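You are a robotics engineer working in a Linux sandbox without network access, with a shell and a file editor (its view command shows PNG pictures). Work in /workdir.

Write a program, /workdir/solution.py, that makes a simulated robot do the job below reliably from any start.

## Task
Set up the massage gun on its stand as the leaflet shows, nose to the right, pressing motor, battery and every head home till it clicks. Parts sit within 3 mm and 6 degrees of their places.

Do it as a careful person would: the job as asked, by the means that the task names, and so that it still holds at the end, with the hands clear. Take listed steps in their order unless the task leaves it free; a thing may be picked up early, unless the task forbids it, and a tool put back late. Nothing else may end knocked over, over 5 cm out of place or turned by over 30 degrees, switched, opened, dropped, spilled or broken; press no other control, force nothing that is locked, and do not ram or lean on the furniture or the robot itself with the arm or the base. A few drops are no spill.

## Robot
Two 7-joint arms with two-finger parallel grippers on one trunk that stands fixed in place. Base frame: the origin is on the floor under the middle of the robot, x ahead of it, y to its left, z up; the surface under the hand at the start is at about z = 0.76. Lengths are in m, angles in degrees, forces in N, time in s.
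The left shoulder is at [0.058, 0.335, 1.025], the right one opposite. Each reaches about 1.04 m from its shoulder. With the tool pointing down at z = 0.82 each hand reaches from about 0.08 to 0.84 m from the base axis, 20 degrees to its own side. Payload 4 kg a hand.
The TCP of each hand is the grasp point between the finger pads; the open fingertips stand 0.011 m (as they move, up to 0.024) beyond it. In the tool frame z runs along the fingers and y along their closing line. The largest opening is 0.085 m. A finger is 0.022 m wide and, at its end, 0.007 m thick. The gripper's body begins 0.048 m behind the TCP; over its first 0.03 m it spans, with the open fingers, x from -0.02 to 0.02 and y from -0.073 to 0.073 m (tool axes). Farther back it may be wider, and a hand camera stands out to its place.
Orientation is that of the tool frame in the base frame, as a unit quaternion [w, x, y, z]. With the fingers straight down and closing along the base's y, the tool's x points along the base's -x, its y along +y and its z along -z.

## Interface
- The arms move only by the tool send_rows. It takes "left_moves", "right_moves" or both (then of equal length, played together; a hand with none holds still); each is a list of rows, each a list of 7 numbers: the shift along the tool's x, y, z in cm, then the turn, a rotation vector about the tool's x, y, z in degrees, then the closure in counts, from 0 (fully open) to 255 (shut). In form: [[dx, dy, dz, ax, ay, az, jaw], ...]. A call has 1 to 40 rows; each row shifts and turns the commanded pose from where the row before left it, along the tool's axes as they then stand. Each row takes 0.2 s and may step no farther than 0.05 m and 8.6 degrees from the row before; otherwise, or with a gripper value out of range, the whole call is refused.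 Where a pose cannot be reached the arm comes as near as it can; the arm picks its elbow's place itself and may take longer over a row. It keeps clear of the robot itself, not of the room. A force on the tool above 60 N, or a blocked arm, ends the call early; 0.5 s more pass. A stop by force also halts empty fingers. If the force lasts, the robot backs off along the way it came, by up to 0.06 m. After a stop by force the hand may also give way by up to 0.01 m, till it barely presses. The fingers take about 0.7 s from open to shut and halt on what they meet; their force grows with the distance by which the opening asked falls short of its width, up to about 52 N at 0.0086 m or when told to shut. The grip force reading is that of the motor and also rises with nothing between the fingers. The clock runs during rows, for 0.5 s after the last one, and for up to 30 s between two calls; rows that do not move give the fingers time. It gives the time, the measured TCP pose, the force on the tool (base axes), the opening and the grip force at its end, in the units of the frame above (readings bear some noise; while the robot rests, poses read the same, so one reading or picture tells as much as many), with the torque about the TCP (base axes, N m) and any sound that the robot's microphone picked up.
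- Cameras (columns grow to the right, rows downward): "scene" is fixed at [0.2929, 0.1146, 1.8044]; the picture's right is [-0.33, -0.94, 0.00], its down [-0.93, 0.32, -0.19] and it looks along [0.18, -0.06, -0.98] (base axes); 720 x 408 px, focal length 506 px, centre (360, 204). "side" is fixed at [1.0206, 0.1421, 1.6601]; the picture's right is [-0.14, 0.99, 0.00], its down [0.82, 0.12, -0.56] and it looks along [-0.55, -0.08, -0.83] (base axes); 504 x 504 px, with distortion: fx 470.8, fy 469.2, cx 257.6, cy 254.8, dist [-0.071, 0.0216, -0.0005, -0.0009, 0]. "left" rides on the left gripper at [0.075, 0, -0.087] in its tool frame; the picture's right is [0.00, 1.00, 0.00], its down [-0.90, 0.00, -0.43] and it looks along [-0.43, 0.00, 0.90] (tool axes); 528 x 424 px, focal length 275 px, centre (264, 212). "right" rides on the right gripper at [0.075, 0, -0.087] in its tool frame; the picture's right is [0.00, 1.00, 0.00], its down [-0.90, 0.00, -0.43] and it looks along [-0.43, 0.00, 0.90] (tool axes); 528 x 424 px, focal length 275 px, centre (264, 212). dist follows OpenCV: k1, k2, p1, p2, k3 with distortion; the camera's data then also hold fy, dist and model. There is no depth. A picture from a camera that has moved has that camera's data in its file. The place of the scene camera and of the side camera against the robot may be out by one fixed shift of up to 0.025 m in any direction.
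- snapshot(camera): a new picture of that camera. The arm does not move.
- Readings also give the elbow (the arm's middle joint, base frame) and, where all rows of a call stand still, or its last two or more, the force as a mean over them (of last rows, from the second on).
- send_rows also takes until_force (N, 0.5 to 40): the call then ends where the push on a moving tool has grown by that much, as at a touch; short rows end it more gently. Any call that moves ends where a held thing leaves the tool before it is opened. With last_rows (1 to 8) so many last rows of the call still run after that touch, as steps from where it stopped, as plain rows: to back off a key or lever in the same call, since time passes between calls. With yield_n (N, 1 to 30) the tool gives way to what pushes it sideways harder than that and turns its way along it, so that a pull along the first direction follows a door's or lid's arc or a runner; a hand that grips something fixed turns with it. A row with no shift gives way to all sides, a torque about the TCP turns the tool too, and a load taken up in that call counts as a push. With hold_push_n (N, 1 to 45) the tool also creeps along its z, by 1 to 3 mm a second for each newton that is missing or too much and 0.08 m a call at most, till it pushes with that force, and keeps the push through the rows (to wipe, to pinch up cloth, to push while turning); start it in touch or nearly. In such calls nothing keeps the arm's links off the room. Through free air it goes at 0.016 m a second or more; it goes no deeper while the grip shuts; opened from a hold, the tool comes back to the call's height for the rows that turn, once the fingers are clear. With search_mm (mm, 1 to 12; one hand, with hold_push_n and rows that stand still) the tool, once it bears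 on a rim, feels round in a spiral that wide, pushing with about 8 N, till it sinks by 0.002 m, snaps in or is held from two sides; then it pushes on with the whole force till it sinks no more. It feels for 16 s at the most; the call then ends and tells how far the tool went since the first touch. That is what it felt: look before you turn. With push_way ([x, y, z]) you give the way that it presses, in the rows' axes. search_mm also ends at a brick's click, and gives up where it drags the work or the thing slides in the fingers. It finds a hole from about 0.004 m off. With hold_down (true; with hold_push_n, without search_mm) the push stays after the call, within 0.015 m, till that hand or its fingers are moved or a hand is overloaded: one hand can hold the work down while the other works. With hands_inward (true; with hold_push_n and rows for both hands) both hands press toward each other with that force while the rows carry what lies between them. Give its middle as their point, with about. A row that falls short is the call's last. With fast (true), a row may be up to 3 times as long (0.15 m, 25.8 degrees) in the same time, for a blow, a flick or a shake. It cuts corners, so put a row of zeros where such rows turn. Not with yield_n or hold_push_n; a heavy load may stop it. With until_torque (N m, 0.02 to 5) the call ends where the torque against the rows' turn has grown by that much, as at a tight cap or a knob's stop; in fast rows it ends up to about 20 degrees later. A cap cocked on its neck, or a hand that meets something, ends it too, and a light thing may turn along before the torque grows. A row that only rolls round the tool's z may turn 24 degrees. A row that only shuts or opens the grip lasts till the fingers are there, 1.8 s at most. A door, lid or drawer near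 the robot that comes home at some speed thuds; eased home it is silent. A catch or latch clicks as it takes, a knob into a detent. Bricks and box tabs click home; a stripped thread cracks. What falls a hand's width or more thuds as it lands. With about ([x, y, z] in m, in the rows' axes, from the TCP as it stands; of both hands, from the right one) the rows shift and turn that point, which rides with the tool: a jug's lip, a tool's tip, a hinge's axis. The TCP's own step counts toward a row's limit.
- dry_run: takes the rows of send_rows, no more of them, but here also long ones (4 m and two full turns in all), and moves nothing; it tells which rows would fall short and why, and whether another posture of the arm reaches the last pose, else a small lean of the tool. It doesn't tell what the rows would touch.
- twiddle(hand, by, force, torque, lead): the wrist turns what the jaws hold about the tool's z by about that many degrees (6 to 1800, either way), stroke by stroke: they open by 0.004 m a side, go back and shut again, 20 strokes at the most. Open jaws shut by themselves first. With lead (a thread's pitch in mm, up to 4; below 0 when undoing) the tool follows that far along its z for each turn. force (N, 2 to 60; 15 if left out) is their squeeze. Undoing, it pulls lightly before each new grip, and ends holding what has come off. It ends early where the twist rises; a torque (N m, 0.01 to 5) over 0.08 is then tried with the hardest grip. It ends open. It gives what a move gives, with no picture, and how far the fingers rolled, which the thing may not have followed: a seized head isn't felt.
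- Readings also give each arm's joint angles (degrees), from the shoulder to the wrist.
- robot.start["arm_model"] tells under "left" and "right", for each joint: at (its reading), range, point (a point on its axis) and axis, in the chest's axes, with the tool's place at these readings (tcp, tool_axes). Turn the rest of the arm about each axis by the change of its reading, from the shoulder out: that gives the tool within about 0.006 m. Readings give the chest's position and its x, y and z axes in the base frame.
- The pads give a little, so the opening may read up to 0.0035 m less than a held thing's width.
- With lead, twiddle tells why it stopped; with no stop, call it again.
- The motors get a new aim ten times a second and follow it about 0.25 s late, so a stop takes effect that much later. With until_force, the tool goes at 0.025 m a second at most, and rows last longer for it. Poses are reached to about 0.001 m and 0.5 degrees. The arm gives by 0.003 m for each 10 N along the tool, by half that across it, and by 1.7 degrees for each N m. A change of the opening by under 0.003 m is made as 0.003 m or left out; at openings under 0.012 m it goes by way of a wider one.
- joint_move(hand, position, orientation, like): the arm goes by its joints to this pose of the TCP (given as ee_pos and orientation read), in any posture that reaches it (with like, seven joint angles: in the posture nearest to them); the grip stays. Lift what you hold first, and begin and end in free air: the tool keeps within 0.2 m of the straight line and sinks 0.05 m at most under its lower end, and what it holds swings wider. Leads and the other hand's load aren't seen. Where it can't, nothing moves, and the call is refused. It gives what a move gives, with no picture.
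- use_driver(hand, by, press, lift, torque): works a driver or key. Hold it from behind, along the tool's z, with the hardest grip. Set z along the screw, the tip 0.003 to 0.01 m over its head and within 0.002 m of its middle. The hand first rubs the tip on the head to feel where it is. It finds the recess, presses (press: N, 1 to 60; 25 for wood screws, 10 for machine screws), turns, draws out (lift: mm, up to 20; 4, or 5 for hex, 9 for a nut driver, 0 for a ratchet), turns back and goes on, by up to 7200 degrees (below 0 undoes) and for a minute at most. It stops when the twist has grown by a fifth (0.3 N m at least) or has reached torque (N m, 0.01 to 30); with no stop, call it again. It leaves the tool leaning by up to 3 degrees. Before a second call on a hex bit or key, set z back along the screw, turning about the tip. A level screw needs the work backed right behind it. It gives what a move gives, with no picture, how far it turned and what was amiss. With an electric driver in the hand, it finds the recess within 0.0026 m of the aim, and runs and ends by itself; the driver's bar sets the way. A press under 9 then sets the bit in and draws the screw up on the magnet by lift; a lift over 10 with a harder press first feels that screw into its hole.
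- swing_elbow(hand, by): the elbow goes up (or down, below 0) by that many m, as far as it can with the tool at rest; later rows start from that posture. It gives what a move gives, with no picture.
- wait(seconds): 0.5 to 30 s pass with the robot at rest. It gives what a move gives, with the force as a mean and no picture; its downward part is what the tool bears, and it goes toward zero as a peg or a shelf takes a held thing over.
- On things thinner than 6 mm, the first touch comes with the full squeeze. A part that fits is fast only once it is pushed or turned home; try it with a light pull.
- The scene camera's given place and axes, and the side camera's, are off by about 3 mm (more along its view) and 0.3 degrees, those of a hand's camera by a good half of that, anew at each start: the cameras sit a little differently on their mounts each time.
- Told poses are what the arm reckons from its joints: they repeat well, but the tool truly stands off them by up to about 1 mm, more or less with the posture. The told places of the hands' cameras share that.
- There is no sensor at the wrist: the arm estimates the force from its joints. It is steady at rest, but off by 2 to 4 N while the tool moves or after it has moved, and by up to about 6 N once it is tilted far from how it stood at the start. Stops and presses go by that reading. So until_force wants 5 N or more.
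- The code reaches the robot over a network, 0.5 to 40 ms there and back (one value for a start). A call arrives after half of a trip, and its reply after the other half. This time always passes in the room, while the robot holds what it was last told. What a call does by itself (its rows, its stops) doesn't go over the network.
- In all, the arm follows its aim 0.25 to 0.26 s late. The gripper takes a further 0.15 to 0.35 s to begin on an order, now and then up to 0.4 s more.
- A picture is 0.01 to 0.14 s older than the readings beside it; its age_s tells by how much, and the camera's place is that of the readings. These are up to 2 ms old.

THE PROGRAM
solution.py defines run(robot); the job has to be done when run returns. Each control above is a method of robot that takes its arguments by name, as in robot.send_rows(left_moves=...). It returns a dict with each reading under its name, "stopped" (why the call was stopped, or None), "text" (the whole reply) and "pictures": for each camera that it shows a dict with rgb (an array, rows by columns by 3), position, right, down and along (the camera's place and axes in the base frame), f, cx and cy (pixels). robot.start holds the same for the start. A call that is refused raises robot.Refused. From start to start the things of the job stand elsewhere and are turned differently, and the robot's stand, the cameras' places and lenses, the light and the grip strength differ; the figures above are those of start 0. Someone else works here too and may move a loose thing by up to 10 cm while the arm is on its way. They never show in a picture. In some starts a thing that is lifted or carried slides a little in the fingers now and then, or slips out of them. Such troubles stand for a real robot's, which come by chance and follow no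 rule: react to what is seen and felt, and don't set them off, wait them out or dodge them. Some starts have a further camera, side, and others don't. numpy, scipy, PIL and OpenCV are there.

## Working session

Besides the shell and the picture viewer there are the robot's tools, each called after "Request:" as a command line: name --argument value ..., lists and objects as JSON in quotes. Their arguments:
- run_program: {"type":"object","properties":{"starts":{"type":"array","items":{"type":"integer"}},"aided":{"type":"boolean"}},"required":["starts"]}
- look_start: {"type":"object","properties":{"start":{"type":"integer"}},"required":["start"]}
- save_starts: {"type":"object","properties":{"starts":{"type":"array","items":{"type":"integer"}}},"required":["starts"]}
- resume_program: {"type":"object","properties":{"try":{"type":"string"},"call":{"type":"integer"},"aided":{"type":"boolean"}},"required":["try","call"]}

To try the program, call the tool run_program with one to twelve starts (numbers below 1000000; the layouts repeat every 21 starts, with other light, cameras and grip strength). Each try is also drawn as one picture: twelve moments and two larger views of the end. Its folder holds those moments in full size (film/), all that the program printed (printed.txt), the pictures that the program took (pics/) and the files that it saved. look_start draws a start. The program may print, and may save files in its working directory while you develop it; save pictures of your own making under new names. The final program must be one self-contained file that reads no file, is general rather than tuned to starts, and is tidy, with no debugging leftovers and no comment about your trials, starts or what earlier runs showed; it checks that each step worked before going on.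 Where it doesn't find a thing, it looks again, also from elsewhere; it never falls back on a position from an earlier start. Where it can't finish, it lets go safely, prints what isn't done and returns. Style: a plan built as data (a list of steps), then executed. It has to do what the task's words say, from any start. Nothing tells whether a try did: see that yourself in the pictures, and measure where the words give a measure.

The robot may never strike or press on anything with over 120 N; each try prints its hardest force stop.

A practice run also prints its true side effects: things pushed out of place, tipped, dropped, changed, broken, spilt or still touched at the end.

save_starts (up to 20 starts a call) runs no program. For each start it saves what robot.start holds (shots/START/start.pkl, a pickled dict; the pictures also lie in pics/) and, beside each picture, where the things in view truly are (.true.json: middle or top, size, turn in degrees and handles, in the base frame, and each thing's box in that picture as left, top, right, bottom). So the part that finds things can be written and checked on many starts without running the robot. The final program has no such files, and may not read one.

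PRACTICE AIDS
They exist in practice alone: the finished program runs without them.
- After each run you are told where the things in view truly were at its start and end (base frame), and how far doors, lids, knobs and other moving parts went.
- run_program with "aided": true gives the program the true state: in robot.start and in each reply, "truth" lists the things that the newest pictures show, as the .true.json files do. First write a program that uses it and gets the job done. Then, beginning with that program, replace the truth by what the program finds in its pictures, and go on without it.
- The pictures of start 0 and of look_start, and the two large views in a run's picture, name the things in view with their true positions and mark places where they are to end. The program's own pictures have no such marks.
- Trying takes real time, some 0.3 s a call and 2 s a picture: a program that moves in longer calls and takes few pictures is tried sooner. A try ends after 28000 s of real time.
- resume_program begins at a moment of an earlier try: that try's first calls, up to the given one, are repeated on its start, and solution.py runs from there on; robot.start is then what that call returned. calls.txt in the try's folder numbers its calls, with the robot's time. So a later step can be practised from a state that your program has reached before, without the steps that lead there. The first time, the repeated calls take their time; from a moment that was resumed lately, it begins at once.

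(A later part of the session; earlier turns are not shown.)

```bash
cd /workdir; cat src/b_models.py; cat dev/x_twist.py dev/t60.py
```

```text
# ------------------------------------------------- the things, sizes in mm

ALONG_X = turn(Y, 90)
HEADS = {"flat": "blue", "bullet": "red", "fork": "green",
         "wedge": "yellow", "thumb": "orange", "cushion": "white"}
RINGS = {name: (-125 + 50 * i, -35) for i, name in enumerate(HEADS)}
WELLS = {"handle": (-40, 35, 21.3), "battery": (105, 35, 19.3)}
HOLDERS = [(210, 0), (290, 0), (290, -80), (-210, 0), (-290, 0), (-210, 75), (-290, 75)]
PEG = (-264, -78)
STAND_HEIGHT, BOARD_HEIGHT = 32, 14
SHOULDER = 112
NOSE = (80, 0, 40)


def disc(x, y, z, radius, paint):
    return lathe([(radius, z - 0.2), (radius, z)], paint, shift([x, y, 0]))


def stand_solids():
    solids = [block((-151.7, 151.7), (-71.7, 71.7), (0, STAND_HEIGHT), "grey")]
    for name, (x, y) in RINGS.items():
        solids += [disc(x, y, STAND_HEIGHT + 0.2, 18.5, HEADS[name]),
                   disc(x, y, STAND_HEIGHT + 0.4, 8.3, "black")]
    return solids + [disc(x, y, STAND_HEIGHT + 0.2, r, "black") for x, y, r in WELLS.values()]


def board_solids():
    top = (BOARD_HEIGHT, 38)
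    return [block((-330, 330), (-110, 110), (0, BOARD_HEIGHT), "wood"),
            block((185, 315), (-18, 18), top, "wood"), block((265, 315), (-98, -62), top, "wood"),
            block((-315, -185), (-18, 18), top, "wood"), block((-315, -185), (57, 93), top, "wood"),
            lathe([(22, BOARD_HEIGHT), (22, 26)], "wood", shift([*PEG, 0])),
            lathe([(15, 26), (15, 38)], "wood", shift([*PEG, 0]))]


def holders(board):
    """What stands up from the board."""
    return Body("holders", board.solids[1:], board.pose)


def rounded(levels, paint):
    """A piece with round corners from (half length, half width, corner radius, height) levels."""
    return Solid([(sx * (x - r + r * np.cos(a)), sy * (y - r + r * np.sin(a)), z) for x, y, r, z in levels
                  for sx in (-1, 1) for sy in (-1, 1) for a in np.linspace(0, np.pi / 2, 5)], paint)


def box_solids():
    return [rounded([(116, 78, 26, 0), (127, 89, 28, 160)], "cream"),
            rounded([(136, 98, 36, 160), (136, 98, 36, 177)], "cream"),
            block((-153, 153), (-40, 40), (132, 170))]


def leaflet_solids():
    return [Solid([(x, y, z) for x in (-210, 210) for y, z in ((-96, 0), (0, 265), (96, 0))], "cream")]


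def head_solids(name):
    paint = HEADS.get(name, "black")
    stem = [lathe([(6.5, 0), (8, 1.5), (8, 18)], "black"), lathe([(12, 18), (12, 34)], paint)]
    if name == "fork":
        prong = [(6, 46)] + dome(6, 64.6, 6, steps=3)
        yoke = [(15.7, 6.7, 2.5, 34), (17.8, 8.8, 3.5, 36.3), (17.8, 8.8, 3.5, 44.6), (15.7, 6.7, 2.5, 46.8)]
        return stem + [rounded(yoke, paint)] + [lathe(prong, paint, shift([x, 0, 0]), sides=16) for x in (-11.5, 11.5)]
    if name == "wedge":
        return stem + [rounded([(17, 11.1, 1.5, 35), (17, 3.2, 1.5, 67.2)], paint)]
    profile = {
        "flat": [(12, 34), (18.9, 42), (18.9, 54), (17.4, 55.8)],
        "bullet": [(11, 34), (11, 52.5), (9.9, 60), (6.7, 69), (3.9, 72.5), (0, 73.8)],
        "thumb": [(12, 34), (13.3, 42), (14, 50), (13.4, 57), (10.2, 63.5), (7, 66.5), (0, 68)],
        "cushion": [(18, 33.5)] + dome(18, 58, 6, steps=4),
        "ball": dome(23, 53, 23, -60, 10),
    }[name]
    return stem + [lathe(profile, paint, squash=0.76 if name == "thumb" else 1)]


def motor_solids():
    axis = shift([0, 0, NOSE[2]]) @ ALONG_X
    return [lathe([(20, 0), (20, 24)], "black"),
            lathe([(23.8, -52), (26, -49.8), (26, 30)], "steel", axis), lathe([(26.2, 30), (26.2, 35)], "blue", axis),
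            lathe([(26, 35), (26, 42.4), (16, 58.3)], "steel", axis),
            lathe([(13.8, 58.3), (13.8, NOSE[0])], "steel", axis),
            lathe([(8.2, NOSE[0]), (8.2, NOSE[0] + 0.2)], "black", axis)]


def part_solids(name):
    """A part's pieces; z is its axis, with the end that goes in at 0, and x is its wide way."""
    if name == "battery":
        return [lathe([(17, 0), (18.9, 2), (18.9, 50)], "black"),
                lathe([(18.9, 50), (18.9, 70.5), (17.8, 71.6)], "teal")]
    if name == "handle":
        return [lathe([(19.3, 0), (20.8, 1.5), (20.8, SHOULDER)], "black"),
                lathe([(15, SHOULDER), (15, 122.6)], "steel"), lathe([(15, 122.6), (13.6, 124)], "silver")]
    return motor_solids() if name == "motor" else head_solids(name)


# A hold is a place for the pads: its pose in the part, the turns about the part's axis and the
# tilts about the closing line at which the jaws can close on it, its width, how unwelcome it is,
# and whether it is firm enough to press the part home with.
Hold = namedtuple("Hold", "pose spins tilts width cost firm")
ANY_WAY, FINE_WAY, WIDE_WAY, THIN_WAY = tuple(range(0, 360, 15)), tuple(range(0, 360, 5)), (90, 270), (0, 180)


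def hold(height, spins, width, cost=0.0, roll=0, tilts=range(-135, 136, 15)):
    return Hold(shift(height * MM * Z) @ turn(X, roll), spins, tilts, width * MM, cost, True)


def by_faces(low, high, cost, spins=ANY_WAY, tilts=(0,)):
    """Holds in which the jaws close along the part's axis."""
    return [hold((low + high) / 2, spins, high - low, cost, roll, tilts)._replace(firm=False) for roll in (90, -90)]


# paint, patch: what marks a part out and where; symmetry: the turn about its axis after which it
# looks the same (0 if it is round); rests: how it lies when it has fallen over.
Kind = namedtuple("Kind", "paint patch symmetry rests holds")
NECK = [hold(27, ANY_WAY, 24, 0.5), hold(21, ANY_WAY, 24, 0.6), hold(6, ANY_WAY, 16, 1.0)]
PARTS = {
    "battery": Kind("teal", (0, 0, 61), 0, [turn(X, 90)],
                    [hold(56, ANY_WAY, 37.8), hold(44, ANY_WAY, 37.8), hold(30, FINE_WAY, 37.8),
                     hold(14, FINE_WAY, 37.8, 0.4), *by_faces(0, 71.6, 0.6)]),
    "handle": Kind("silver", (0, 0, 121), 0, [turn(X, 90)],
                   [hold(96, ANY_WAY, 41.6), hold(75, ANY_WAY, 41.6), hold(40, ANY_WAY, 41.6, 0.3)]),
    "motor": Kind("silver", (5, 0, 45), 360, [turn(X, 102), turn(X, -102)],
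                  [hold(40, THIN_WAY, 52, abs(roll) / 80, roll) for roll in (0, 15, -15, 30, -30, 60, -60, 90, -90)]),
    "ball": Kind("black", (0, 0, 53), 0, [turn(X, 73)], [hold(53, ANY_WAY, 45.6), *NECK]),
    "flat": Kind("blue", (0, 0, 44), 0, [turn(X, 75)],
                 [hold(48, ANY_WAY, 37.8), *NECK, *by_faces(0, 55.8, 0.6)]),
    "bullet": Kind("red", (0, 0, 44), 0, [turn(X, 92)],
                   [hold(46, ANY_WAY, 22), hold(40, ANY_WAY, 24, 0.2), hold(52, ANY_WAY, 22, 0.3),
                    *NECK, *by_faces(0, 73.8, 0.9)]),
    "fork": Kind("green", (0, 0, 42), 180, [turn(X, 100), turn(X, 76)],
                 [hold(50, WIDE_WAY, 35.6), hold(42, WIDE_WAY, 35.6, 0.1), hold(60, WIDE_WAY, 35, 0.2),
                  hold(46, THIN_WAY, 17.6, 0.4), *NECK, *by_faces(0, 70.6, 1.0, THIN_WAY, (0, 15, -15))]),
    "wedge": Kind("yellow", (0, 0, 44), 180, [turn(X, 103)],
                  [hold(48, WIDE_WAY, 34), hold(56, WIDE_WAY, 34, 0.1), hold(31, THIN_WAY, 24, 0.6), *NECK]),
    "thumb": Kind("orange", (0, 0, 44), 180, [turn(X, 93)],
                  [hold(50, THIN_WAY, 21.3), hold(50, WIDE_WAY, 28, 0.4), *NECK, *by_faces(0, 68, 0.9)]),
    "cushion": Kind("white", (0, 0, 48), 0, [turn(X, 90)], [hold(47, ANY_WAY, 36), *NECK, *by_faces(0, 64, 0.6)]),
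}
# What each part goes into or onto, and how deep in mm.
SOCKETS = {"battery": ("stand", 26), "handle": ("stand", 26), "motor": ("handle", 12), "ball": ("motor", 18),
           **{name: ("stand", 18) for name in HEADS}}


def place_of(name, world):
    """The pose in which a part belongs."""
    host, depth = world[SOCKETS[name][0]].pose, SOCKETS[name][1]
    if name == "motor":
        return frame(host[:3, 2], world["stand"].pose[:3, 0], moved(host, SHOULDER * MM * Z))
    if name == "ball":
        return host @ shift((np.array(NOSE) - depth * X) * MM) @ ALONG_X
    x, y = RINGS[name] if name in RINGS else WELLS[name][:2]
    return host @ shift(np.array([x, y, STAND_HEIGHT - depth]) * MM)


def nearest_alike(goal, part):
    """Of the poses that look the same as the goal, the one nearest to the part's."""
    symmetry = PARTS[part.name].symmetry
    if not symmetry:
        return frame(goal[:3, 2], part.pose[:3, 0], goal[:3, 3])
    return max((goal @ turn(Z, angle) for angle in range(0, 360, symmetry)),
               key=lambda pose: pose[:3, 0] @ part.pose[:3, 0])


# ------------------------------------------------------------- the robot

WIDEST = 0.0852
WIDTH_PER_COUNT = 0.000333
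WRIST_TO_TCP = 0.309
CAMERA_MOUNT = frame([-0.4305, 0, 0.9026], Y, [0.075, 0, -0.087])
HAND_SOLIDS = [
    Solid([(x, s * y, z) for x in (-20, 20) for s in (-1, 1) for y, z in ((20, -46), (42, -80), (38, -100))]),
    lathe([(38, -230), (38, -90)], sides=12),
    block((37, 97), (-14, 14), (-116, -82)),
    block((-57, -37), (-22, 22), (-117, -80)),
    block((35, 84), (-50, 50), (-163, -139)),
    lathe([(55, -365), (55, -255), (44, -170)], sides=12),
]
HAND_SKIN = np.vstack([solid.skin(spacing * MM) for solid, spacing
                       in zip(HAND_SOLIDS, (14, 20, 12, 14, 16, 36))])


def fingertip(width):
    """How far the fingertips stand beyond the TCP at an opening."""
    return np.sqrt(0.05715 ** 2 - (width / 2 - 0.0055) ** 2) - 0.0329


def finger_solids(width):
    """The pad, the finger and the links behind it, for both sides."""
    half, tip = width / 2 / MM, fingertip(width) / MM
    closure = 1 - width / WIDEST
    outlines = [
        [(7, half, tip), (7, half + 7, tip), (11, half, tip - 4), (11, half + 7, tip - 4),
         (11, half, tip - 38), (11, half + 7, tip - 38)],
        [(8, half + 7, tip - 5), (8, half + 12, tip - 7), (9, half + 14, tip - 14),
         (9, half + 7, tip - 40), (9, half + 15, tip - 40)],
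        [(20, half + 2, tip - 44), (20, half + 13, tip - 39), (14, half + 31, tip - 48),
         (14, 69 - 7 * closure, -87 + 24 * closure), (20, 8, -77), (14, 32, -92)],
    ]
    return [Solid([(sx * x, sy * y, z) for x, y, z in outline for sx in (-1, 1)])
            for outline in outlines for sy in (-1, 1)]


@functools.lru_cache(maxsize=None)
def hand_model(width_mm):
    """A hand's pieces at an opening, points on its fingers, and points all over it."""
    fingers = finger_solids(width_mm * MM)
    tips = np.vstack([solid.skin(5 * MM) for solid in fingers[:4]])
    links = np.vstack([solid.skin(13 * MM) for solid in fingers[4:]])
    return fingers + HAND_SOLIDS, tips, np.vstack([links, HAND_SKIN])


def hand_clearance(bodies, tools, width, reach=0.02):
    """The room around a hand at a stack of poses; all but the fingers count 3 mm thicker."""
    _, tips, rest = hand_model(round(width / MM))
    return np.minimum(clearance(bodies, moved(tools, tips), reach),
                      clearance(bodies, moved(tools, rest), reach + 3 * MM) - 3 * MM)


def spin(axis, angles):
    """Rotation matrices about one axis for an array of angles in radians."""
    cross = np.array([[0, -axis[2], axis[1]], [axis[2], 0, -axis[0]], [-axis[1], axis[0], 0]])
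    angles = np.asarray(angles)[..., None, None]
    return np.eye(3) + np.sin(angles) * cross + (1 - np.cos(angles)) * (cross @ cross)


class Arm:
    """The kinematics of one arm; postures are joint angles in radians."""

    def __init__(self, model, chest):
        self.rest = np.radians(model["at"])
        self.limits = np.radians(model["range"])
        self.pivots = np.array(model["point"]) + chest
        self.axes = unit(model["axis"])
        self.tool = pose_of(Rotation.from_matrix(np.transpose(model["tool_axes"])).as_matrix(),
                            np.array(model["tcp"]) + chest)
        tools, pivots, axes = self.forward(np.zeros((1, 7)))
        self.signs = np.sign(axes[0].sum(1))
        self.upright = tools[0, :3, :3]
        self.shoulder = pivots[0, 1]
        self.upper, self.fore = np.linalg.norm(pivots[0, [3, 5]] - pivots[0, [1, 3]], axis=1)

    def forward(self, postures):
        """Tool poses, and each joint's pivot and axis, for a stack of postures."""
        pose = np.tile(np.eye(4), (len(postures), 1, 1))
        pivots, axes = [], []
        for i in range(7):
            pivots.append(pose[:, :3, :3] @ self.pivots[i] + pose[:, :3, 3])
            axes.append(pose[:, :3, :3] @ self.axes[i])
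            joint = np.tile(np.eye(4), (len(postures), 1, 1))
            joint[:, :3, :3] = spin(self.axes[i], postures[:, i] - self.rest[i])
            joint[:, :3, 3] = self.pivots[i] - joint[:, :3, :3] @ self.pivots[i]
            pose = pose @ joint
        return pose @ self.tool, np.stack(pivots, 1), np.stack(axes, 1)

    def postures(self, tools):
        """Rough postures for a stack of tool poses, by elbow place and flip, and their strain."""
        swivels = np.radians(np.arange(-75, 76, 15))
        span = tools[:, :3, 3] - WRIST_TO_TCP * tools[:, :3, 2] - self.shoulder
        length = np.linalg.norm(span, axis=1)[:, None, None]
        along = span[:, None] / length
        across = unit(np.cross(along, Z) + 1e-9)
        outward = np.cos(swivels)[:, None] * np.cross(across, along) + np.sin(swivels)[:, None] * across
        cosine = np.clip((length ** 2 + self.upper ** 2 - self.fore ** 2) / (2 * length * self.upper), -1, 1)
        upper = cosine * along + np.sqrt(1 - cosine ** 2) * outward
        a1, a2 = np.arctan2(upper[..., 1], upper[..., 0]), np.arccos(np.clip(upper[..., 2], -1, 1))
        rotation = spin(Z, a1) @ spin(Y, a2)
        fore = np.einsum("nkij,nki->nkj", rotation, unit(span[:, None] - self.upper * upper))
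        a3, a4 = np.arctan2(fore[..., 1], fore[..., 0]), np.arccos(np.clip(fore[..., 2], -1, 1))
        rotation = rotation @ spin(Z, a3) @ spin(Y, a4)
        wrist = rotation.swapaxes(-1, -2) @ (tools[:, :3, :3] @ self.upright.T)[:, None]
        angles = np.stack([a1, a2, a3, a4, np.arctan2(wrist[..., 1, 2], wrist[..., 0, 2]),
                           np.arccos(np.clip(wrist[..., 2, 2], -1, 1)),
                           np.arctan2(wrist[..., 2, 1], -wrist[..., 2, 0])], axis=-1)
        flipped = angles * [1, 1, 1, 1, 1, -1, 1] + np.pi * np.array([0, 0, 0, 0, 1, 0, 1])
        postures = (np.concatenate([angles, flipped], axis=1) * self.signs + np.pi) % (2 * np.pi) - np.pi
        room = np.degrees(np.minimum(postures - self.limits[:, 0], self.limits[:, 1] - postures))
        room[..., 3] -= 8
        strain = (np.maximum(0, 1 - room / 30) ** 2).sum(-1) * 2 + 0.4 * np.tile(swivels, 2) ** 2
        strain += np.maximum(0, 1 - np.abs(np.degrees(postures[..., 5])) / 20)
        return postures, np.where(room.min(-1) > 6, strain, np.inf)

    def solve(self, tool, posture):
        """The posture near the given one that reaches a tool pose exactly, or None."""
        for _ in range(30):
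            reached, pivots, axes = (v[0] for v in self.forward(posture[None]))
            error = np.r_[tool[:3, 3] - reached[:3, 3], 0.3 * twist_of(tool @ inverse(reached))[3:]]
            if np.linalg.norm(error) < 1e-4:
                return posture
            jacobian = np.vstack([np.cross(axes, reached[:3, 3] - pivots).T, 0.3 * axes.T])
            step = jacobian.T @ np.linalg.solve(jacobian @ jacobian.T + 1e-5 * np.eye(6), error)
            posture = np.clip(posture + step * min(1, 0.25 / np.abs(step).max()),
                              self.limits[:, 0] + 0.04, self.limits[:, 1] - 0.04)
        return None

    def bones(self, postures):
        """Points along the middle of the upper arm and the forearm."""
        pivots = self.forward(postures)[1]
        share = np.linspace(0, 1, 9)[:, None]
        return np.concatenate([pivots[:, [a]] * (1 - share) + pivots[:, [b]] * share
                               for a, b in ((1, 3), (3, 5))], axis=1)[:, 3:]

    def links(self, posture):
        """The upper arm and the forearm as bodies."""
        pivots = self.forward(posture[None])[1][0]
        links = []
        for start, end in ((pivots[1], pivots[3]), (pivots[3], pivots[5])):
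            length = np.linalg.norm(end - start) / MM
            tube = lathe([(35, -55), (60, -25), (60, length + 25), (35, length + 55)], sides=8)
            links.append(Body("arm", [tube], frame(end - start, Y + 0.01 * X, start)))
        return links



def run(robot):
    job=Job(robot);job.rig.picture('left');job.rig.robot.snapshot(camera='scene')
    try:
        w=job.world;t=Dev.T['gun stand'];w['unseen']=UNSEEN
        w['stand']=Body('stand',stand_solids(),shift(np.array([*t['centre'][:2],0.774])+0.03*Y)@turn(Z,t['yaw']+5))
        for n in LEAFLET:
            w[n]=Body(n,part_solids(n),place_of(n,w));job.homed.add(n);job.eyes.seated.append(n)
        job.survey(0)
        yaw=lambda n:np.degrees(np.arctan2(w[n].pose[1,0],w[n].pose[0,0]))
        def show(t): note(t,*(f"{n} {yaw(n):.1f}/{Dev.T[TN[n]]['yaw']} z{Dev.T[TN[n]]['centre'][2]}" for n in ('stand',*PLAY)))
        job.review(0);show('review')
        for n in PLAY: job.eyes.look_down_on(n);show('down '+n)
        call=job.rig.call
        def c(control,**k):
            r=call(control,**k)
            if control=='send_rows': note('   rows',k.get('until_force'),[(h,np.round(r[h+'_moment'],2),np.round(r[h+'_contact_force'],0),round(r[h+'_width']*1000,1)) for h in SIDES if h+'_moves' in k])
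            return r
        job.rig.call=c
        for n in PLAY:
            try: job.aim(n)
            except Trouble: pass
            show('aim '+n)
        job.withdraw(0);job.check(0)
    except Exception: note(traceback.format_exc());print('EXC')
    keep_world('end');dump()
exec(open('/workdir/dev/off.py').read())
rig,V,L=load('034_start73474',True)
w=[w for w in L['worlds'] if 'no room' in w['tag']][0]
def show(m):
    if m is None: return None
    g=m.grip;c=g[:3,3]+g[:3,2]*fingertip(m.width)
    return f"{m.side[0]}{m.cost:.1f} p{angle_between(-g[:3,2],Z):.0f} z{c[2]*1000:.0f} w{m.width*1000:.0f}+{(m.opening-m.width)*1000:.0f}"
for name,gone in (('fork',()),('fork',('wedge','thumb','cushion','bullet','flat')),('wedge',()),('wedge',('thumb','cushion','bullet','flat')),('thumb',()),('thumb',('cushion','bullet','flat'))):
  out=[]
  for a in (0,6,-6,16,-16,35):
    at_world(rig,w)
    for n in gone: rig.world.pop(n)
    rig.world['fork']=rig.world['fork'].at(place_of('fork',rig.world))
    goal=place_of(name,rig.world);part=rig.world[name]=rig.world[name].at(goal@turn(Z,a))
    out.append(f"{a}: {show(Planner(rig,part).best(goal,Z))}")
  print(name,len(gone),' | '.join(out))
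```

```bash
cd /workdir; cat src/f_eyes.py; cat dev/wrap.py dev/trace.py
```

```text
# ------------------------------------------------- keeping track of things

WIDE = (0.04, 0.025, 0.016)
LEVEL = leeway((15, 15, 0.3), (0.05, 0.05, 10))
# Each large thing's pieces, those that it is searched by, the height of its foot in mm and its likely headings.
SCENERY = {
    "stand": (stand_solids(), range(1, 12, 2), BOARD_HEIGHT, range(0, 360, 5)),
    "board": (board_solids(), [0], 0, range(-180, 0, 3)),
    "box": (box_solids(), [0, 1], 0, range(-90, 90, 6)),
    "leaflet": (leaflet_solids(), [0], 0, range(-150, -30, 4)),
}
EASIEST_FIRST = ("flat", "bullet", "fork", "wedge", "thumb", "motor", "cushion", "handle", "battery", "ball")
# Where the left camera looks from, and at what, to see the whole table; the right one mirrors it.
OVERVIEWS = np.array([[(0.62, 0.1, 1.24), (0.66, 0.12, 0.78)], [(0.38, 0.2, 1.25), (0.68, 0.18, 0.78)],
                      [(0.6, 0.5, 1.22), (0.72, 0.25, 0.78)]])
UNSEEN = Body("unseen", [block((400, 740), (-900, 900), (0, 170)), block((740, 1300), (-900, 900), (0, 280))],
              shift(TABLE_Z * Z))
SIGHT_LINES = np.array([direction(a, e) for a in range(0, 360, 30) for e in (20, 35, 50, 65)] + [direction(0, 88)])
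LITTER = Body("litter", [block((400, 1300), (-900, 900), (0, 45))], shift(TABLE_Z * Z))
HOST_GIVE = {"handle": leeway((0.6, 0.6, 0.3), (0.3, 0.3, 0.01)), "motor": leeway((1.5, 1.5, 0.5), (0.6, 0.6, 5))}
# How a part may slip between the pads, in the tool's axes: a little, and by the steps that are tried besides.
PINCHED, PINCHED_BALL = leeway((3, 0.5, 3), (2, 6, 2)), leeway((3, 0.5, 3), 6)
SMALL_SLIPS = ([turn(Y, way * angle) for angle in (10, 20, 32) for way in (1, -1)]
               + [shift(way * 0.007 * axis) for axis in (X, Z) for way in (1, -1)])
LARGE_SLIPS = [shift([x * MM, 0, z * MM]) @ turn(Y, angle) for x in range(-24, 25, 12) for z in range(-12, 25, 12)
               for angle in (0, 22, -22, 45, -45, 70, -70)]
# Slips that a part's shape lends itself to, in its own axes: the ball rolls, the handle slides along.
OWN_SLIPS = {"ball": [shift(0.053 * Z) @ turn(direction(azimuth, 0), angle) @ shift(-0.053 * Z)
                      for angle, spacing in ((14, 60), (30, 30), (48, 30)) for azimuth in range(0, 360, spacing)],
             "handle": [shift(z * MM * Z) for z in range(-45, 16, 4)]}


def apart(a, b):
    return np.linalg.norm(a.centre() - b.centre())


def play(part, pads):
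    """The leeway of a part that is pinched between pads at a pose."""
    axes = part.pose[:3, :3].T @ pads[:3, :3]
    lever = np.cross(np.eye(3), moved(inverse(pads), part.centre())).T
    pinched = PINCHED_BALL if part.name == "ball" else PINCHED
    give = np.block([[axes, axes @ lever], [np.zeros((3, 3)), axes]]) @ pinched
    return np.diag([1, 1, 1, 1, 1, 0.1 if part.name == "thumb" else 1]) @ give


class Eyes:
    """Keeps what the rig knows of the things up to date."""

    def __init__(self, rig):
        self.rig, self.world = rig, rig.world
        self.seated = []
        self.last_seen = {}

    def others(self, *names):
        return [body for name, body in self.world.items() if name not in names and body.solids[0].paint]

    def loose(self):
        return [name for name in PARTS if name in self.world and name not in self.seated]

    def update(self, body):
        """Takes a thing's new pose; what is seated on it goes along."""
        before, self.world[body.name] = self.world.get(body.name), body
        for rider in (self.world[name] for name in self.seated if SOCKETS[name][0] == body.name):
            self.update(rider.at(body.pose @ inverse(before.pose) @ rider.pose))

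    def forget(self, part):
        self.last_seen[part.name] = ground(part.centre(), self.others(part.name)) + 0.02 * Z
        self.world.pop(part.name, None)

    def close_view(self, points, sides, distance, hiding, earlier=(), lowest=30, across=0 * Z, **options):
        """A picture of some points from where the bodies hide least of them, unlike the earlier views."""
        target = (points.min(0) + points.max(0)) / 2
        eyes, costs = [], []
        for line in SIGHT_LINES[SIGHT_LINES[:, 2] > np.sin(np.radians(lowest))]:
            eye = target + distance * line
            lengths = np.linalg.norm(points - eye, axis=1)
            hidden = np.mean(first_hits(hiding, eye, unit(points - eye))[0] < lengths - 0.002)
            alike = sum(2 * max(0, 1 - angle_between(line, view.eye - target) / 60) for view in earlier)
            for stretch in (1, 1.3, 1.7):
                eyes.append(target + distance * stretch * line)
                costs.append(4 * hidden + alike + 2.5 * (line @ across) ** 2 + stretch - 1)
        return self.rig.look(sides, target, eyes, costs, **options)

    def close_views(self, body, count, sides=SIDES, distance=0.19, lowest=30):
        points, hiding = moved(body.pose, body.corners[::len(body.corners) // 40 + 1]), self.others(body.name)
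        views = []
        for _ in range(count):
            views.append(self.close_view(points, sides, distance, hiding, views, lowest, keep_clear=[LITTER]))
        return views

    def overviews(self, scatter):
        """Pictures of the whole table, taken from well above whatever may stand on it."""
        views = []
        for side, mirror in zip(SIDES, ([1, 1, 1], [1, -1, 1])):
            for eye, target in OVERVIEWS * mirror:
                offsets = self.rig.random.normal(0, scatter, 3) + np.r_[[0 * Z], 0.05 * np.eye(3), -0.05 * np.eye(3)]
                views.append(self.rig.look([side], target, eye + offsets, np.sign(np.arange(len(offsets))), [UNSEEN]))
        return views

    def find_large(self, name, views):
        """The best fit of a piece of the scenery; the stand is looked for with all that is seated on it."""
        solids, marks, foot, headings = SCENERY[name]
        known = [self.world[earlier] for earlier in itertools.takewhile(name.__ne__, SCENERY) if earlier in self.world]
        load = [Solid(moved(inverse(self.world[name].pose) @ self.world[rider].pose, solid.points) / MM, solid.paint)
                for rider in self.seated if name == "stand" for solid in part_solids(rider)]
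        loaded = Body(name, solids + load)
        guesses = search(views, loaded, [solids[i] for i in marks], TABLE_Z + foot * MM, headings, known)
        found = best_fit([(guess, LEVEL) for guess in guesses], views, known, (WIDE, FINE[:4]))
        return found and found._replace(body=Body(name, solids, found.body.pose))

    def find_part(self, name, views, near=None):
        found = locate(self.world.get(name) or Body(name, part_solids(name)), views, self.others(name), near)
        if found and found.quality > 0:
            self.world[name] = found.body

    def survey(self):
        """Finds everything on the table, and learns from the stand's rings how the cameras sit."""
        views = []
        if not self.world:
            self.world["unseen"] = UNSEEN
        for scatter in (0, 0.03, 0.05):
            views += self.overviews(scatter)
            stand = self.find_large("stand", views)
            if stand and stand.quality > LIKELY:
                break
        else:
            raise Trouble("the stand is nowhere to be seen")
        self.world.pop("unseen", None)
        self.update(stand.body)
        if not self.seated:
            balance(views, stand.body)
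        for name in list(SCENERY)[1:]:
            found = self.find_large(name, views)
            if found:
                self.world[name] = found.body
        self.world.update({heap.name: heap for heap in heaps(views, self.world["board"])})
        self.verify(views, self.seated)
        held = [load.name for load in self.rig.loads.values()]
        for name in EASIEST_FIRST:
            if name not in self.seated + held:
                self.find_part(name, views)
        for side in SIDES:
            views += self.close_views(self.world["stand"], 2, [side], 0.25)
        self.update(fit([(self.world["stand"], LEVEL)], views, self.others("stand"), FINE, calibrate=True)[0].body)
        self.update(fit([(self.world["board"], LEVEL)], views, self.others("board"), FINE)[0].body)

    def verify(self, views, names):
        """Measures seated parts; one that even a closer look doesn't bear out is lost, with what it carries."""
        for name in list(names):
            part = self.world[name]
            give = leeway(2, (2, 2, 10 if PARTS[name].symmetry else 0.01))
            found = fit([(part, give)], views, self.others(name), FINE)[0]
            if found.quality < FAIR:
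                found = fit([(part, give)], self.close_views(part, 2), self.others(name), FINE)[0]
            if found.quality < 0 or SOCKETS[name][0] not in ["stand", *self.seated]:
                self.seated.remove(name)
                self.forget(part)
            else:
                self.update(found.body)

    def look_over(self):
        """Measures the stand and all that is seated on it."""
        views = self.close_views(self.world["stand"], 3, distance=0.3)
        self.update(fit([(self.world["stand"], STEADY)], views, self.others("stand"), FINE)[0].body)
        self.verify(views, self.seated)

    def look_down_on(self, name):
        """Measures one seated part from where its heading shows best."""
        views = self.close_views(self.world[name], 3, lowest=60)
        self.update(fit([(self.world["stand"], STEADY)], views, self.others("stand"), FINE)[0].body)
        self.verify(views, [name])

    def search_near(self, name):
        if name in self.last_seen:
            area = Body(name, [block((-80, 80), (-80, 80), (0, 20))], shift(self.last_seen[name]))
            self.find_part(name, self.close_views(area, 3, distance=0.34), self.last_seen[name])

    def search_everywhere(self, name):
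        self.find_part(name, self.overviews(0.03))

    def inspect(self, name):
        """Measures a loose part from close by, searching ever more widely if it isn't where it was."""
        for find, enough in ((None, LIKELY), (self.search_near, LIKELY / 2), (self.search_everywhere, LIKELY / 2)):
            if find:
                find(name)
            for _ in range(2):
                guess = self.world.get(name)
                if guess is None:
                    break
                views = self.close_views(guess, 2)
                found = locate(guess, views, self.others(name), guess.centre())
                if found is None or found.quality < enough:
                    self.forget(guess)
                    break
                self.world[name] = found.body
                if apart(found.body, guess) < 0.03:
                    self.check_neighbours(found.body, views)
                    return views
        raise Trouble(f"the {name} is nowhere to be seen")

    def check_neighbours(self, part, views):
        for neighbour in [self.world[name] for name in self.loose() if name != part.name]:
            if apart(neighbour, part) < 0.12:
                found = locate(neighbour, views, self.others(neighbour.name), neighbour.centre())
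                if found and found.quality > FAIR:
                    self.update(found.body)

    def follow_stand(self, guess):
        """Measures the stand and the board after the stand was pushed to about some pose."""
        self.update(self.world["stand"].at(guess))
        views = self.close_views(self.world["stand"], 3, distance=0.27)
        guesses = [(self.world["stand"].at(guess @ turn(Z, angle)), LEVEL) for angle in (0, 10, -10)]
        found = best_fit(guesses, views, self.others("stand"), (WIDE[1:], FINE))
        if found.quality < FAIR:
            return self.survey()
        self.update(found.body)
        self.update(fit([(self.world["board"], LEVEL)], views, self.others("board"), FINE)[0].body)

    def find_held(self, side, views):
        """How a part sits in the fingers, out of which it may have slid a little or far."""
        part, pads = self.rig.load(side), self.rig.pads(side)
        host = self.world[SOCKETS[part.name][0]]

        def judge(found):
            """What a guess hides of the host counts against it."""
            hiding = self.others(host.name) + [found.body]
            return found._replace(evidence=found.evidence + sum(
                find_edges(host, view, hiding, 2 * MM).evidence.sum() for view in views))

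        def slipped(slips):
            return [pads @ slip @ inverse(pads) @ part.pose for slip in slips]

        def tried(poses, rounds, scale):
            guesses = [(part.at(pose), scale * play(part.at(pose), pads)) for pose in poses]
            return best_fit(guesses, views, self.others(), rounds, judge)

        best = tried([part.pose], [FINE[1:-1]], 1)
        small = slipped(SMALL_SLIPS) + [part.pose @ slip for slip in OWN_SLIPS.get(part.name, [])]
        for poses, rounds, scale in ((small, [FINE[1:-1]], 1), (slipped(LARGE_SLIPS), (COARSE, FINE), 2)):
            found = tried(poses, rounds, scale)
            if found.evidence > best.evidence + 8:
                best = found
            if best.quality > FAIR:
                break
        return best.body

    def measure(self, side, views, part):
        """Fits a held part together with what takes it; gives the fits of both."""
        host, give = SOCKETS[part.name][0], play(part, self.rig.pads(side)) / 2
        for names in dict.fromkeys([("stand",), tuple(dict.fromkeys(["stand", host]))]):
            guesses = [(self.world[name], HOST_GIVE.get(name, STEADY)) for name in names]
            held, *hosts = fit([(part, give), *guesses], views, self.others(*names), FINE[1:])
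            for found in hosts:
                self.update(found.body)
        return held, hosts[-1]


# ======================= development harness (never part of the final program)
import pickle,time,traceback
np.set_printoptions(precision=2,suppress=True,linewidth=200)
class Dev:
    log=[];T={};tag='';t0=time.time();rig=None;f=None;calls=0;worlds=[]
def note(*a):
    if Dev.f is None: Dev.f=open('notes.txt','w')
    print(f"[{Dev.calls} {Dev.rig.now['time_s'] if Dev.rig else 0:.0f}s]",*a,file=Dev.f,flush=True)
def lean(now): return {k:x for k,x in now.items() if k not in('pictures','truth','arm_model')}
class Spy:
    def __init__(s,robot):
        s.r=robot;s.Refused=robot.Refused;s.start=robot.start
        for t in robot.start.get('truth',[]) or []: Dev.T[t['name']]=t
    def __getattr__(s,k):
        fn=getattr(s.r,k)
        def f(**a):
            Dev.calls+=1
            r=fn(**a)
            for t in r.get('truth',[]) or []: Dev.T[t['name']]=t
            if k=='snapshot':
                p=r['pictures'][a['camera']]
                Dev.log.append(dict(tag=Dev.tag,call=Dev.calls,side=a['camera'],pic={x:y for x,y in p.items() if x!='rgb'},now=lean(Dev.rig.now),truth=dict(Dev.T),
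                    world={n:b.pose for n,b in Dev.rig.world.items()},loads={h:(b.name,b.pose) for h,b in Dev.rig.loads.items()}))
            else:
                stop=r.get('stopped') or ''
                if 'as much as was asked' in stop: stop='touch' if a.get('until_force') and not getattr(Dev.rig.call,'__name__','')=='c' else ''
                said=[l[:200] for l in r['text'].split('\n') if 'heard' in l and 'snap' not in l or 'reach' in l or 'search' in l or 'felt' in l]
                if stop or said: note('   *',k,a.get('until_force',''),stop[:150],*said)
            return r
        return f
_init=Rig.__init__
def _spy_init(self,robot):
    _init(self,Spy(robot));Dev.rig=self
Rig.__init__=_spy_init
def keep_world(tag):
    Dev.worlds.append(dict(tag=tag,call=Dev.calls,world={n:b.pose for n,b in Dev.rig.world.items()},heaps={n:b.corners for n,b in Dev.rig.world.items() if n.startswith('heap')},now=lean(Dev.rig.now),loads={h:(b.name,b.pose) for h,b in Dev.rig.loads.items()},truth=dict(Dev.T),lenses={h:(l.mount,l.gains) for h,l in Dev.rig.lenses.items()}))
def dump():
    pickle.dump(dict(log=Dev.log,worlds=Dev.worlds,truth=Dev.T,start={k:x for k,x in Dev.rig.robot.start.items() if k not in('truth','pictures')}),open('log.pkl','wb'))
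TN={'battery':'spare battery','handle':'gun handle','motor':'gun motor','stand':'gun stand','board':'drying board','box':'A-marked box','leaflet':'massage gun leaflet',**{n:n+' head' for n in list(HEADS)+['ball']}}
def err(b):
    t=Dev.T.get(TN.get(b.name))
    return '' if t is None else f"err{(b.centre()-t['centre'])*1000} tilt{angle_between(b.pose[:3,2],Z):.1f}/{t['tilt']}"
TN={'battery':'spare battery','handle':'gun handle','motor':'gun motor','stand':'gun stand','board':'drying board','box':'A-marked box','leaflet':'massage gun leaflet',**{n:n+' head' for n in list(HEADS)+['ball']}}
def v1(v,k=1000): return '['+' '.join(f'{x*k:.1f}' for x in v)+']'
def err(b):
    t=Dev.T.get(TN.get(b.name))
    c=moved(b.pose,[0.003,0,0.033]) if b.name=='motor' else b.centre()
    return '' if t is None else f"err{v1(c-t['centre'])} t{angle_between(b.pose[:3,2],Z):.0f}/{t['tilt']}"
def _trace(cls,name,show=None,tag=False):
    fn=getattr(cls,name) if cls else globals()[name]
    def w(*a,**k):
        if tag: Dev.tag=name+' '+' '.join(x for x in a if isinstance(x,str))
        r=fn(*a,**k)
        if show:
            try:
                text=show(r,*a,**k)
                if text is not None: note(name,text)
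            except Exception: note(traceback.format_exc())
        return r
    setattr(cls,name,w) if cls else globals().__setitem__(name,w)
_ti=Trouble.__init__
def _t(self,*a): _ti(self,*a);note('!!',*a);keep_world('trouble '+str(a[0]))
Trouble.__init__=_t
def _move(r,rig,name,*a):
    m,d=r
    if m is None: return 'NONE'
    if isinstance(m,Shove): return f'{m.name} SHOVE {m.side[0]}{m.cost:.1f} {v1(m.offset)} z{v1(m.tool[:3,2],1)}'
    g=m.grip;c=g[:3,3]+g[:3,2]*fingertip(m.width)
    return f"{m.name} {'direct' if d else 'DETOUR'} {m.side[0]}{m.cost:.1f} p{angle_between(-g[:3,2],Z):.0f} z{c[2]*1000:.0f} w{m.width*1000:.0f}+{(m.opening-m.width)*1000:.0f}"
def _dv(pose,goal,part): return '%.1fmm %.1fdeg'%tuple(np.multiply(deviation(pose,goal,part),[1000,1]))
_trace(None,'next_move',_move)
_trace(None,'locate',lambda r,p,*a,**k:f"{p.name} q{r.quality:.2f} {err(r.body)}" if r else p.name+' none')
_trace(Eyes,'survey',lambda r,e:keep_world('survey'),True)
_trace(Eyes,'inspect',None,True)
_trace(Eyes,'follow_stand',lambda r,e,g:f"{_dv(e.world['stand'].pose,g,Body('motor',stand_solids()))} yaw {np.degrees(np.arctan2(e.world['stand'].pose[1,0],e.world['stand'].pose[0,0])):.1f} {err(e.world['stand'])} board {err(e.world['board'])}",True)
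def _meas(r,e,side,views,g):
    b=r[0].body;return f"{b.name} n{len(views)} q{r[0].quality:.2f} host{r[1].quality:.2f} chg {_dv(b.pose,e.rig.load(side).pose,b)} off{v1(moved(inverse(place_of(b.name,e.world)),b.pose[:3,3]))} {deviation(b.pose,place_of(b.name,e.world),b)[1]:.1f}deg {err(b)}"
_trace(Eyes,'measure',_meas)
_trace(Job,'grasp',lambda r,j,m,v:f"{m.name} w{j.rig.width(m.side)*1000:.1f}/{m.width*1000:.0f} {err(j.world[m.name])}",True)
_trace(Job,'lay_down',lambda *a:'',True)
_trace(Job,'steady',lambda r,j,*a,**k:r,True)
_trace(Rig,'lead',lambda r,rig,side,a,b:f"{side} {np.degrees(b-a).round().astype(int)} off {np.degrees(rig.posture(side)-b).round().astype(int)}")
def _ver(r,e,views,names):
    keep_world('verify')
    if e.seated: return ' '.join(f"{n}:{_dv(e.world[n].pose,place_of(n,e.world),e.world[n])}" for n in names if n in e.seated)
_trace(Eyes,'verify',_ver);_trace(Eyes,'look_over',None,True)
_g=Job.grasp
def _grasp(j,m,v):
    lg=j.let_go
    def spy(side,*a):
        t=j.failed_grips[-1];note('MISS',m.name,'off(tool)',v1((inverse(t)@j.rig.tool(side))[:3,3]),'F',v1(j.rig.force(side),1),f"w{j.rig.width(side)*1000:.1f}",'z',v1(t[:3,2],1),err(j.world[m.name]));lg(side,*a)
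    j.let_go=spy
    try: return _g(j,m,v)
    finally: del j.let_go
Job.grasp=_grasp
def _tb(name):
    fn=getattr(Job,name)
    def w(*a):
        try: return fn(*a)
        except Trouble: raise
        except Exception: note(traceback.format_exc());raise
    setattr(Job,name,w)
for _n in ('survey','face','install','review','aim','withdraw','check'): _tb(_n)
_trace(Job,'insert',lambda r,j,s:keep_world('insert'),True)
_trace(Job,'install',lambda r,j,n:None if (n in Dev.done) else (Dev.done.add(n) or 'DONE '+n));Dev.done=set()
def _felt(name):
    fn=getattr(Fitting,name)
    def p(f):
        rig=f.rig;call=rig.call;log=[];side=f.side
        def state(): 
            d=rig.tool(side)[:3,3]-f.home[:3,3];s=f"{f.gap()*1000:.1f}/{v1(d@frame(f.up,X+Y,0)[:3,:2])}/{np.degrees(np.linalg.norm(twist_of(inverse(f.home)@rig.tool(side))[3:])):.1f}"
            for b,b0 in f.braces.items(): s+=f" B{v1(rig.tool(b)[:3,3]-b0[:3,3])}"
            return s
        def c(control,**k):
            n=rig.clicks;r=call(control,**k)
            if name=='press' or 'until_force' in k: log.append(f"{'HEAVE ' if name=='press' and 'until_force' in k else ''}F{f.force():.0f}:{state()}{' click' if rig.clicks>n else ''}")
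            return r
        rig.call=c
        try: return fn(f)
        finally: del rig.call;note(name,f.name,' | '.join(log),f.is_in() if name=='enter' else f.is_home())
    setattr(Fitting,name,p)
_felt('enter');_felt('press')
_trace(Job,'swivel',lambda r,j,g:f"to {np.degrees(np.arctan2(r[1,0],r[0,0])):.0f}",True)
_trace(Job,'drive_in_place',lambda *a:'',True)
_run=run
def run(robot):
    try: _run(robot)
    except Exception: note(traceback.format_exc());print('EXC')
    keep_world('end');dump()
```

```bash
cd /workdir; ls runs | tail -20; ls keep/032_start73474 runs/032_start73474; grep -n "click" runs/032_start73474/calls.txt | cut -c1-200; cat src/d_rig.py
```

```text
030_start5013
030_start6120
030_start7346
030_start871
030_start872
031_start11
032_start217977
032_start344853
032_start353650
032_start42006
032_start495527
032_start642923
032_start731561
032_start73474
032_start859364
032_start895264
032_start899455
032_start952329
033_start73474
034_start73474
keep/032_start73474:
calls.txt
film
pics

runs/032_start73474:
calls.txt
film
film.png
pics
printed.txt
solution.py
# ---------------------------------------------------------------- moving

ARM_RADIUS = 0.06
LONGEST_HOP = np.radians(24)
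PARKING = {"left": (0.42, 0.5, 1.1), "right": (0.42, -0.5, 1.1)}
FIXTURES = [
    Body("table", [block((330, 1500), (-1500, 1500), (-100, 0))], shift([0, 0, TABLE_Z])),
    Body("trunk", [block((-200, 190), (-480, 480), (500, 770)), block((-120, 30), (-70, 70), (700, 1900))],
         np.eye(4)),
]


def other(side):
    return SIDES[1 - SIDES.index(side)]


def between(start, end, shares):
    """Poses on the straight way from one pose to another."""
    step = twist_of(inverse(start) @ end)
    return np.array([start @ twist(step * share) for share in shares])


class Rig:
    """The robot, what it holds and what it knows to stand around it."""

    def __init__(self, robot):
        self.robot, self.now = robot, robot.start
        chest = np.array(self.now["chest position"])
        self.arms = {side: Arm(self.now["arm_model"][side], chest) for side in SIDES}
        self.lenses = {side: Lens() for side in SIDES}
        self.aims = {side: self.tool(side) for side in SIDES}
        self.jaws = {side: 0 for side in SIDES}
        self.loads = {}
        self.world = {}
        self.outdated = False
        self.clicks = 0
        self.random = np.random.default_rng(0)

    def tool(self, side):
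        w, x, y, z = self.now[side + "_orientation"]
        return pose_of(Rotation.from_quat([x, y, z, w]).as_matrix(), self.now[side + "_ee_pos"])

    def posture(self, side):
        return np.radians(self.now[side + "_joint angles"])

    def width(self, side):
        return float(np.clip(self.now[side + "_width"], 0, WIDEST))

    def force(self, side):
        return np.array(self.now[side + "_contact_force"])

    def hand(self, side, tool=None):
        solids = hand_model(round(self.width(side) / MM))[0]
        return Body("hand", solids, self.tool(side) if tool is None else tool)

    def pads(self, side):
        return self.tool(side) @ shift((fingertip(self.width(side)) - 0.008) * Z)

    def load(self, side):
        """The held part where it is now."""
        return self.loads[side].at(self.tool(side) @ self.loads[side].pose)

    def limb(self, side, posture=None):
        """An arm with its hand and its load, as bodies; or the bare arm in another posture."""
        if posture is not None:
            return [self.hand(side, self.arms[side].forward(posture[None])[0][0])] + self.arms[side].links(posture)
        held = [self.load(side)] if side in self.loads else []
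        return [self.hand(side)] + self.arms[side].links(self.posture(side)) + held

    def in_sight(self, side):
        """What a hand's camera may see of the robot: its own fingers and palm, and the other arm."""
        hand = self.hand(side)
        held = [self.load(side)] if side in self.loads else []
        return [Body("hand", hand.solids[:7], hand.pose), *held, *self.limb(other(side))]

    def things(self, without=()):
        return FIXTURES + [body for name, body in self.world.items() if name not in without]

    def call(self, control, **arguments):
        try:
            self.now = getattr(self.robot, control)(**arguments)
        except self.robot.Refused as refusal:
            raise Trouble(f"{control} was refused: {refusal}") from refusal
        self.clicks += any(sound in self.now["text"].partition("heard")[2] for sound in ("snap", "click"))
        return self.now

    def settle(self, seconds=0.5):
        return self.call("wait", seconds=seconds)

    def picture(self, side):
        self.settle()
        return View(self.robot.snapshot(camera=side)["pictures"][side], self.lenses[side], self.in_sight(side))

    def grip(self, side, width):
        """Drives the fingers to an opening; 0 is the hardest grip."""
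        self.jaws[side] = int(np.clip(round((WIDEST - width) / WIDTH_PER_COUNT), 0, 255))
        self.call("send_rows", **{side + "_moves": [[0.0] * 6 + [self.jaws[side]]]})
        return self.width(side)

    def rows(self, side, poses):
        steps = [twist_of(inverse(a) @ b) for a, b in zip([self.aims[side], *poses], poses)]
        return [[*map(float, s[:3] * 100), *map(float, np.degrees(s[3:])), self.jaws[side]] for s in steps]

    def follow(self, paths, **options):
        """Leads one hand or both through poses; tells whether they got to the end."""
        moves = {side + "_moves": self.rows(side, poses) for side, poses in paths.items()}
        reply = self.call("send_rows", **moves, **options)
        arrived = not reply["stopped"] and "out of reach" not in reply["text"]
        for side, poses in paths.items():
            self.aims[side] = poses[-1] if arrived else self.tool(side)
        return arrived

    def slide(self, side, goal, stride=0.015, **options):
        """Moves a hand along a straight line; tells whether it got to the end."""
        step = twist_of(inverse(self.aims[side]) @ goal)
        count = int(min(40, 1 + max(np.linalg.norm(step[:3]) / stride, np.linalg.norm(step[3:]) / 0.08)))
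        return self.follow({side: between(self.aims[side], goal, np.arange(1, count + 1) / count)}, **options)

    def nudge(self, side, offset, stride=0.015, **options):
        return self.slide(side, shift(offset) @ self.aims[side], stride, **options)

    def relax(self, *sides):
        """Takes the force off some hands, which stay where they are."""
        self.follow({side: between(self.aims[side], self.tool(side), np.arange(1, 6) / 5) for side in sides})

    def room(self, side, postures, bodies, reach=0.02):
        """The room around an arm, its hand and its load in each of a stack of postures."""
        arm = self.arms[side]
        tools = arm.forward(postures)[0]
        room = np.minimum(hand_clearance(bodies, tools, self.width(side), reach),
                          clearance(bodies, arm.bones(postures), reach + ARM_RADIUS) - ARM_RADIUS)
        if side in self.loads:
            load = self.loads[side]
            room = np.minimum(room, clearance(bodies, moved(tools @ load.pose, load.corners[::3]), reach))
        return room

    def leg_is_clear(self, side, start, end, margins):
        count = int(np.abs(end - start).max() / 0.03) + 3
        postures = np.linspace(start, end, count)
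        for sample in (postures[count // 2::5], postures):
            least_room, least_gap = margins(sample)
            if (self.room(side, sample, self.things()) < least_room).any():
                return False
            if (self.room(side, sample, self.limb(other(side)), 0.04) < least_gap).any():
                return False
        return True

    def route(self, side, goal):
        """Postures by which an arm gets to a posture without touching anything, or None."""
        arm, start = self.arms[side], self.posture(side)
        ends = np.array([start, goal])
        rooms = np.array([self.room(side, ends, self.things()), self.room(side, ends, self.limb(other(side)), 0.04)])
        if (rooms[:, 1] <= [0, 0.025]).any():
            return None

        def margins(wanted, postures):
            """The room asked of things and of the other arm; near a cramped end, little more than there is."""
            places = arm.forward(np.vstack([ends, postures]))[0][:, :3, 3]
            distances = np.linalg.norm(places[2:] - places[:2, None], axis=-1)
            ramps = (rooms - 0.2 * np.abs(rooms) - MM)[..., None] + 0.1 * distances
            return np.minimum(ramps.min(1), [[wanted], [0.015 + wanted]])

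        def displaced(posture, offset=0 * Z, back=0.0):
            tool = arm.forward(posture[None])[0][0]
            return arm.solve(shift(offset) @ tool @ shift(-back * Z), posture)

        def detours():
            yield []
            for height in (0.03, 0.06, 0.1, 0.16, 0.24):
                ups = [displaced(posture, height * Z - height / 4 * X) for posture in (start, ends.mean(0), goal)]
                backs = [displaced(posture, back=height) for posture in ends]
                yield from ([ups[1]], [ups[0]], [ups[2]], [ups[0], ups[2]], ups, backs[:1], backs[1:], backs)
            for _ in range(25):
                outs = [displaced(posture, self.random.normal(0.06 * Z, 0.04), 0.03) for posture in ends]
                middle = ends.mean(0) + self.random.normal(0, 0.35, 7)
                yield [outs[0], np.clip(middle, arm.limits[:, 0] + 0.1, arm.limits[:, 1] - 0.1), outs[1]]

        for wanted in (0.015, 0.006):
            for vias in detours():
                stops = [start, *vias, goal]
                if all(stop is not None for stop in stops) and all(self.leg_is_clear(
                        side, a, b, functools.partial(margins, wanted)) for a, b in zip(stops, stops[1:])):
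                    return stops
        return None

    def swing(self, side, start, end):
        """One leg of a route, in hops so short that the arm keeps to it; tells whether it ended as planned."""
        stops = np.linspace(start, end, int(np.abs(end - start).max() / LONGEST_HOP) + 2)
        return all(self.hop(side, a, b) for a, b in zip(stops, stops[1:]))

    def hop(self, side, start, end):
        tool = self.arms[side].forward(end[None])[0][0]
        x, y, z, w = Rotation.from_matrix(tool[:3, :3]).as_quat().tolist()
        try:
            self.call("joint_move", hand=side, position=tool[:3, 3].tolist(), orientation=[w, x, y, z],
                      like=np.degrees(end).tolist())
        except Trouble:
            self.lead(side, start, end)
        stopped = self.now["stopped"]
        arrived = np.linalg.norm(self.tool(side)[:3, 3] - tool[:3, 3]) < 0.005 and not stopped
        self.aims[side] = tool if arrived else self.tool(side)
        if stopped:
            if "left the tool" not in stopped:
                self.outdated = True
                self.lead(side, self.posture(side), start)
            raise Trouble(f"the {side} arm was stopped on its way")
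        return arrived and np.abs(self.posture(side) - end).max() < 0.5

    def lead(self, side, start, end):
        """Leads the tool by rows along the way that it has between two postures."""
        tools = self.arms[side].forward(np.linspace(start, end, 17))[0]
        steps = np.array([twist_of(inverse(a) @ b) for a, b in zip(tools, tools[1:])])
        count = int(16 * max(np.linalg.norm(steps[:, :3], axis=1).max() / 0.025,
                             np.linalg.norm(steps[:, 3:], axis=1).max() / 0.09, np.abs(end - start).max() / 1.6)) + 2
        tools = self.arms[side].forward(np.linspace(start, end, count))[0]
        if self.slide(side, tools[0]):
            all(self.follow({side: tools[first:first + 40]}) for first in range(1, count, 40))

    def effort(self, side, postures, start=None):
        """How far it is from a posture to others."""
        change = np.abs(postures - (self.posture(side) if start is None else start))
        return 0.25 * change.max(-1) + 0.05 * change.sum(-1)

    def reaches(self, side, tool, then=()):
        """Postures for a tool pose, easiest first, from which further poses can be reached too."""
        arm = self.arms[side]
        postures, strain = (v[0] for v in arm.postures(tool[None]))
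        costs = strain + self.effort(side, postures)
        for i in np.argsort(costs)[:6]:
            posture = arm.solve(tool, postures[i]) if np.isfinite(costs[i]) else None
            if posture is not None and all(arm.solve(later, posture) is not None for later in then):
                yield posture

    def travel(self, side, tool, then=(), clear_way=True):
        """Takes a hand to a pose through free air; the other one makes way if it has to."""
        for _ in range(3):
            routes = (self.route(side, posture) for posture in itertools.islice(self.reaches(side, tool, then), 3))
            stops = next(filter(None, routes), None)
            if stops is None:
                break
            if all(self.swing(side, start, end) for start, end in zip(stops, stops[1:])):
                return True
        return clear_way and self.make_way(side) and self.travel(side, tool, then, False)

    def make_way(self, side):
        """Gets the other arm out of an arm's way; tells whether that was still to be done and went well."""
        if np.linalg.norm(self.tool(other(side))[:3, 3] - PARKING[other(side)]) < 0.02:
            return False
        return self.park(other(side)) or self.park(side) and self.park(other(side))

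    def park(self, side):
        """Takes a hand up and out to its own side."""
        tools = np.array([frame(direction(0, -pitch), direction(heading, 0), PARKING[side])
                          for heading in range(15, 360, 30) for pitch in (90, 60)])
        postures, strain = self.arms[side].postures(tools)
        order = np.argsort((strain + self.effort(side, postures)).min(1))
        return any(self.travel(side, tools[i], clear_way=False) for i in order[:4])

    def free_places(self, side, postures, keep_clear, clear_way):
        """The numbers of the postures in which an arm has room all round."""
        checks = [(self.things(), 0.018), (keep_clear, 0.035), ([] if clear_way else self.limb(other(side)), 0.035)]
        for first in range(0, len(postures), 30):
            numbers = np.arange(first, min(first + 30, len(postures)))
            for bodies, margin in checks:
                if len(numbers):
                    numbers = numbers[self.room(side, postures[numbers], bodies, margin + MM) > margin]
            yield from numbers

    def look(self, sides, target, eyes, costs, keep_clear=(), clear_way=True):
        """A picture of a point from the handiest of some places."""
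        cameras = [frame(target - eye, np.cross(target - eye, Z + 1e-3 * X), eye) @ turn(Z, roll) @ turn(X, -10)
                   for eye in eyes for roll in range(0, 360, 30)]
        tools = np.array(cameras) @ inverse(CAMERA_MOUNT)
        options = []
        for side in sides:
            postures, strain = self.arms[side].postures(tools)
            totals = np.repeat(costs, 12)[:, None] + 0.5 * strain + self.effort(side, postures)
            best = np.arange(len(tools)), totals.argmin(1)
            order = [i for i in np.argsort(totals[best])[:900] if np.isfinite(totals[best][i])]
            free = self.free_places(side, postures[best][order], keep_clear, clear_way)
            options += [(totals[best][order[i]], side, order[i]) for i in itertools.islice(free, 6)]
        for number, (_, side, i) in enumerate(sorted(options)):
            if self.travel(side, tools[i], clear_way=clear_way and number < 2):
                return self.picture(side)
        raise Trouble("there is no place to look from")
```

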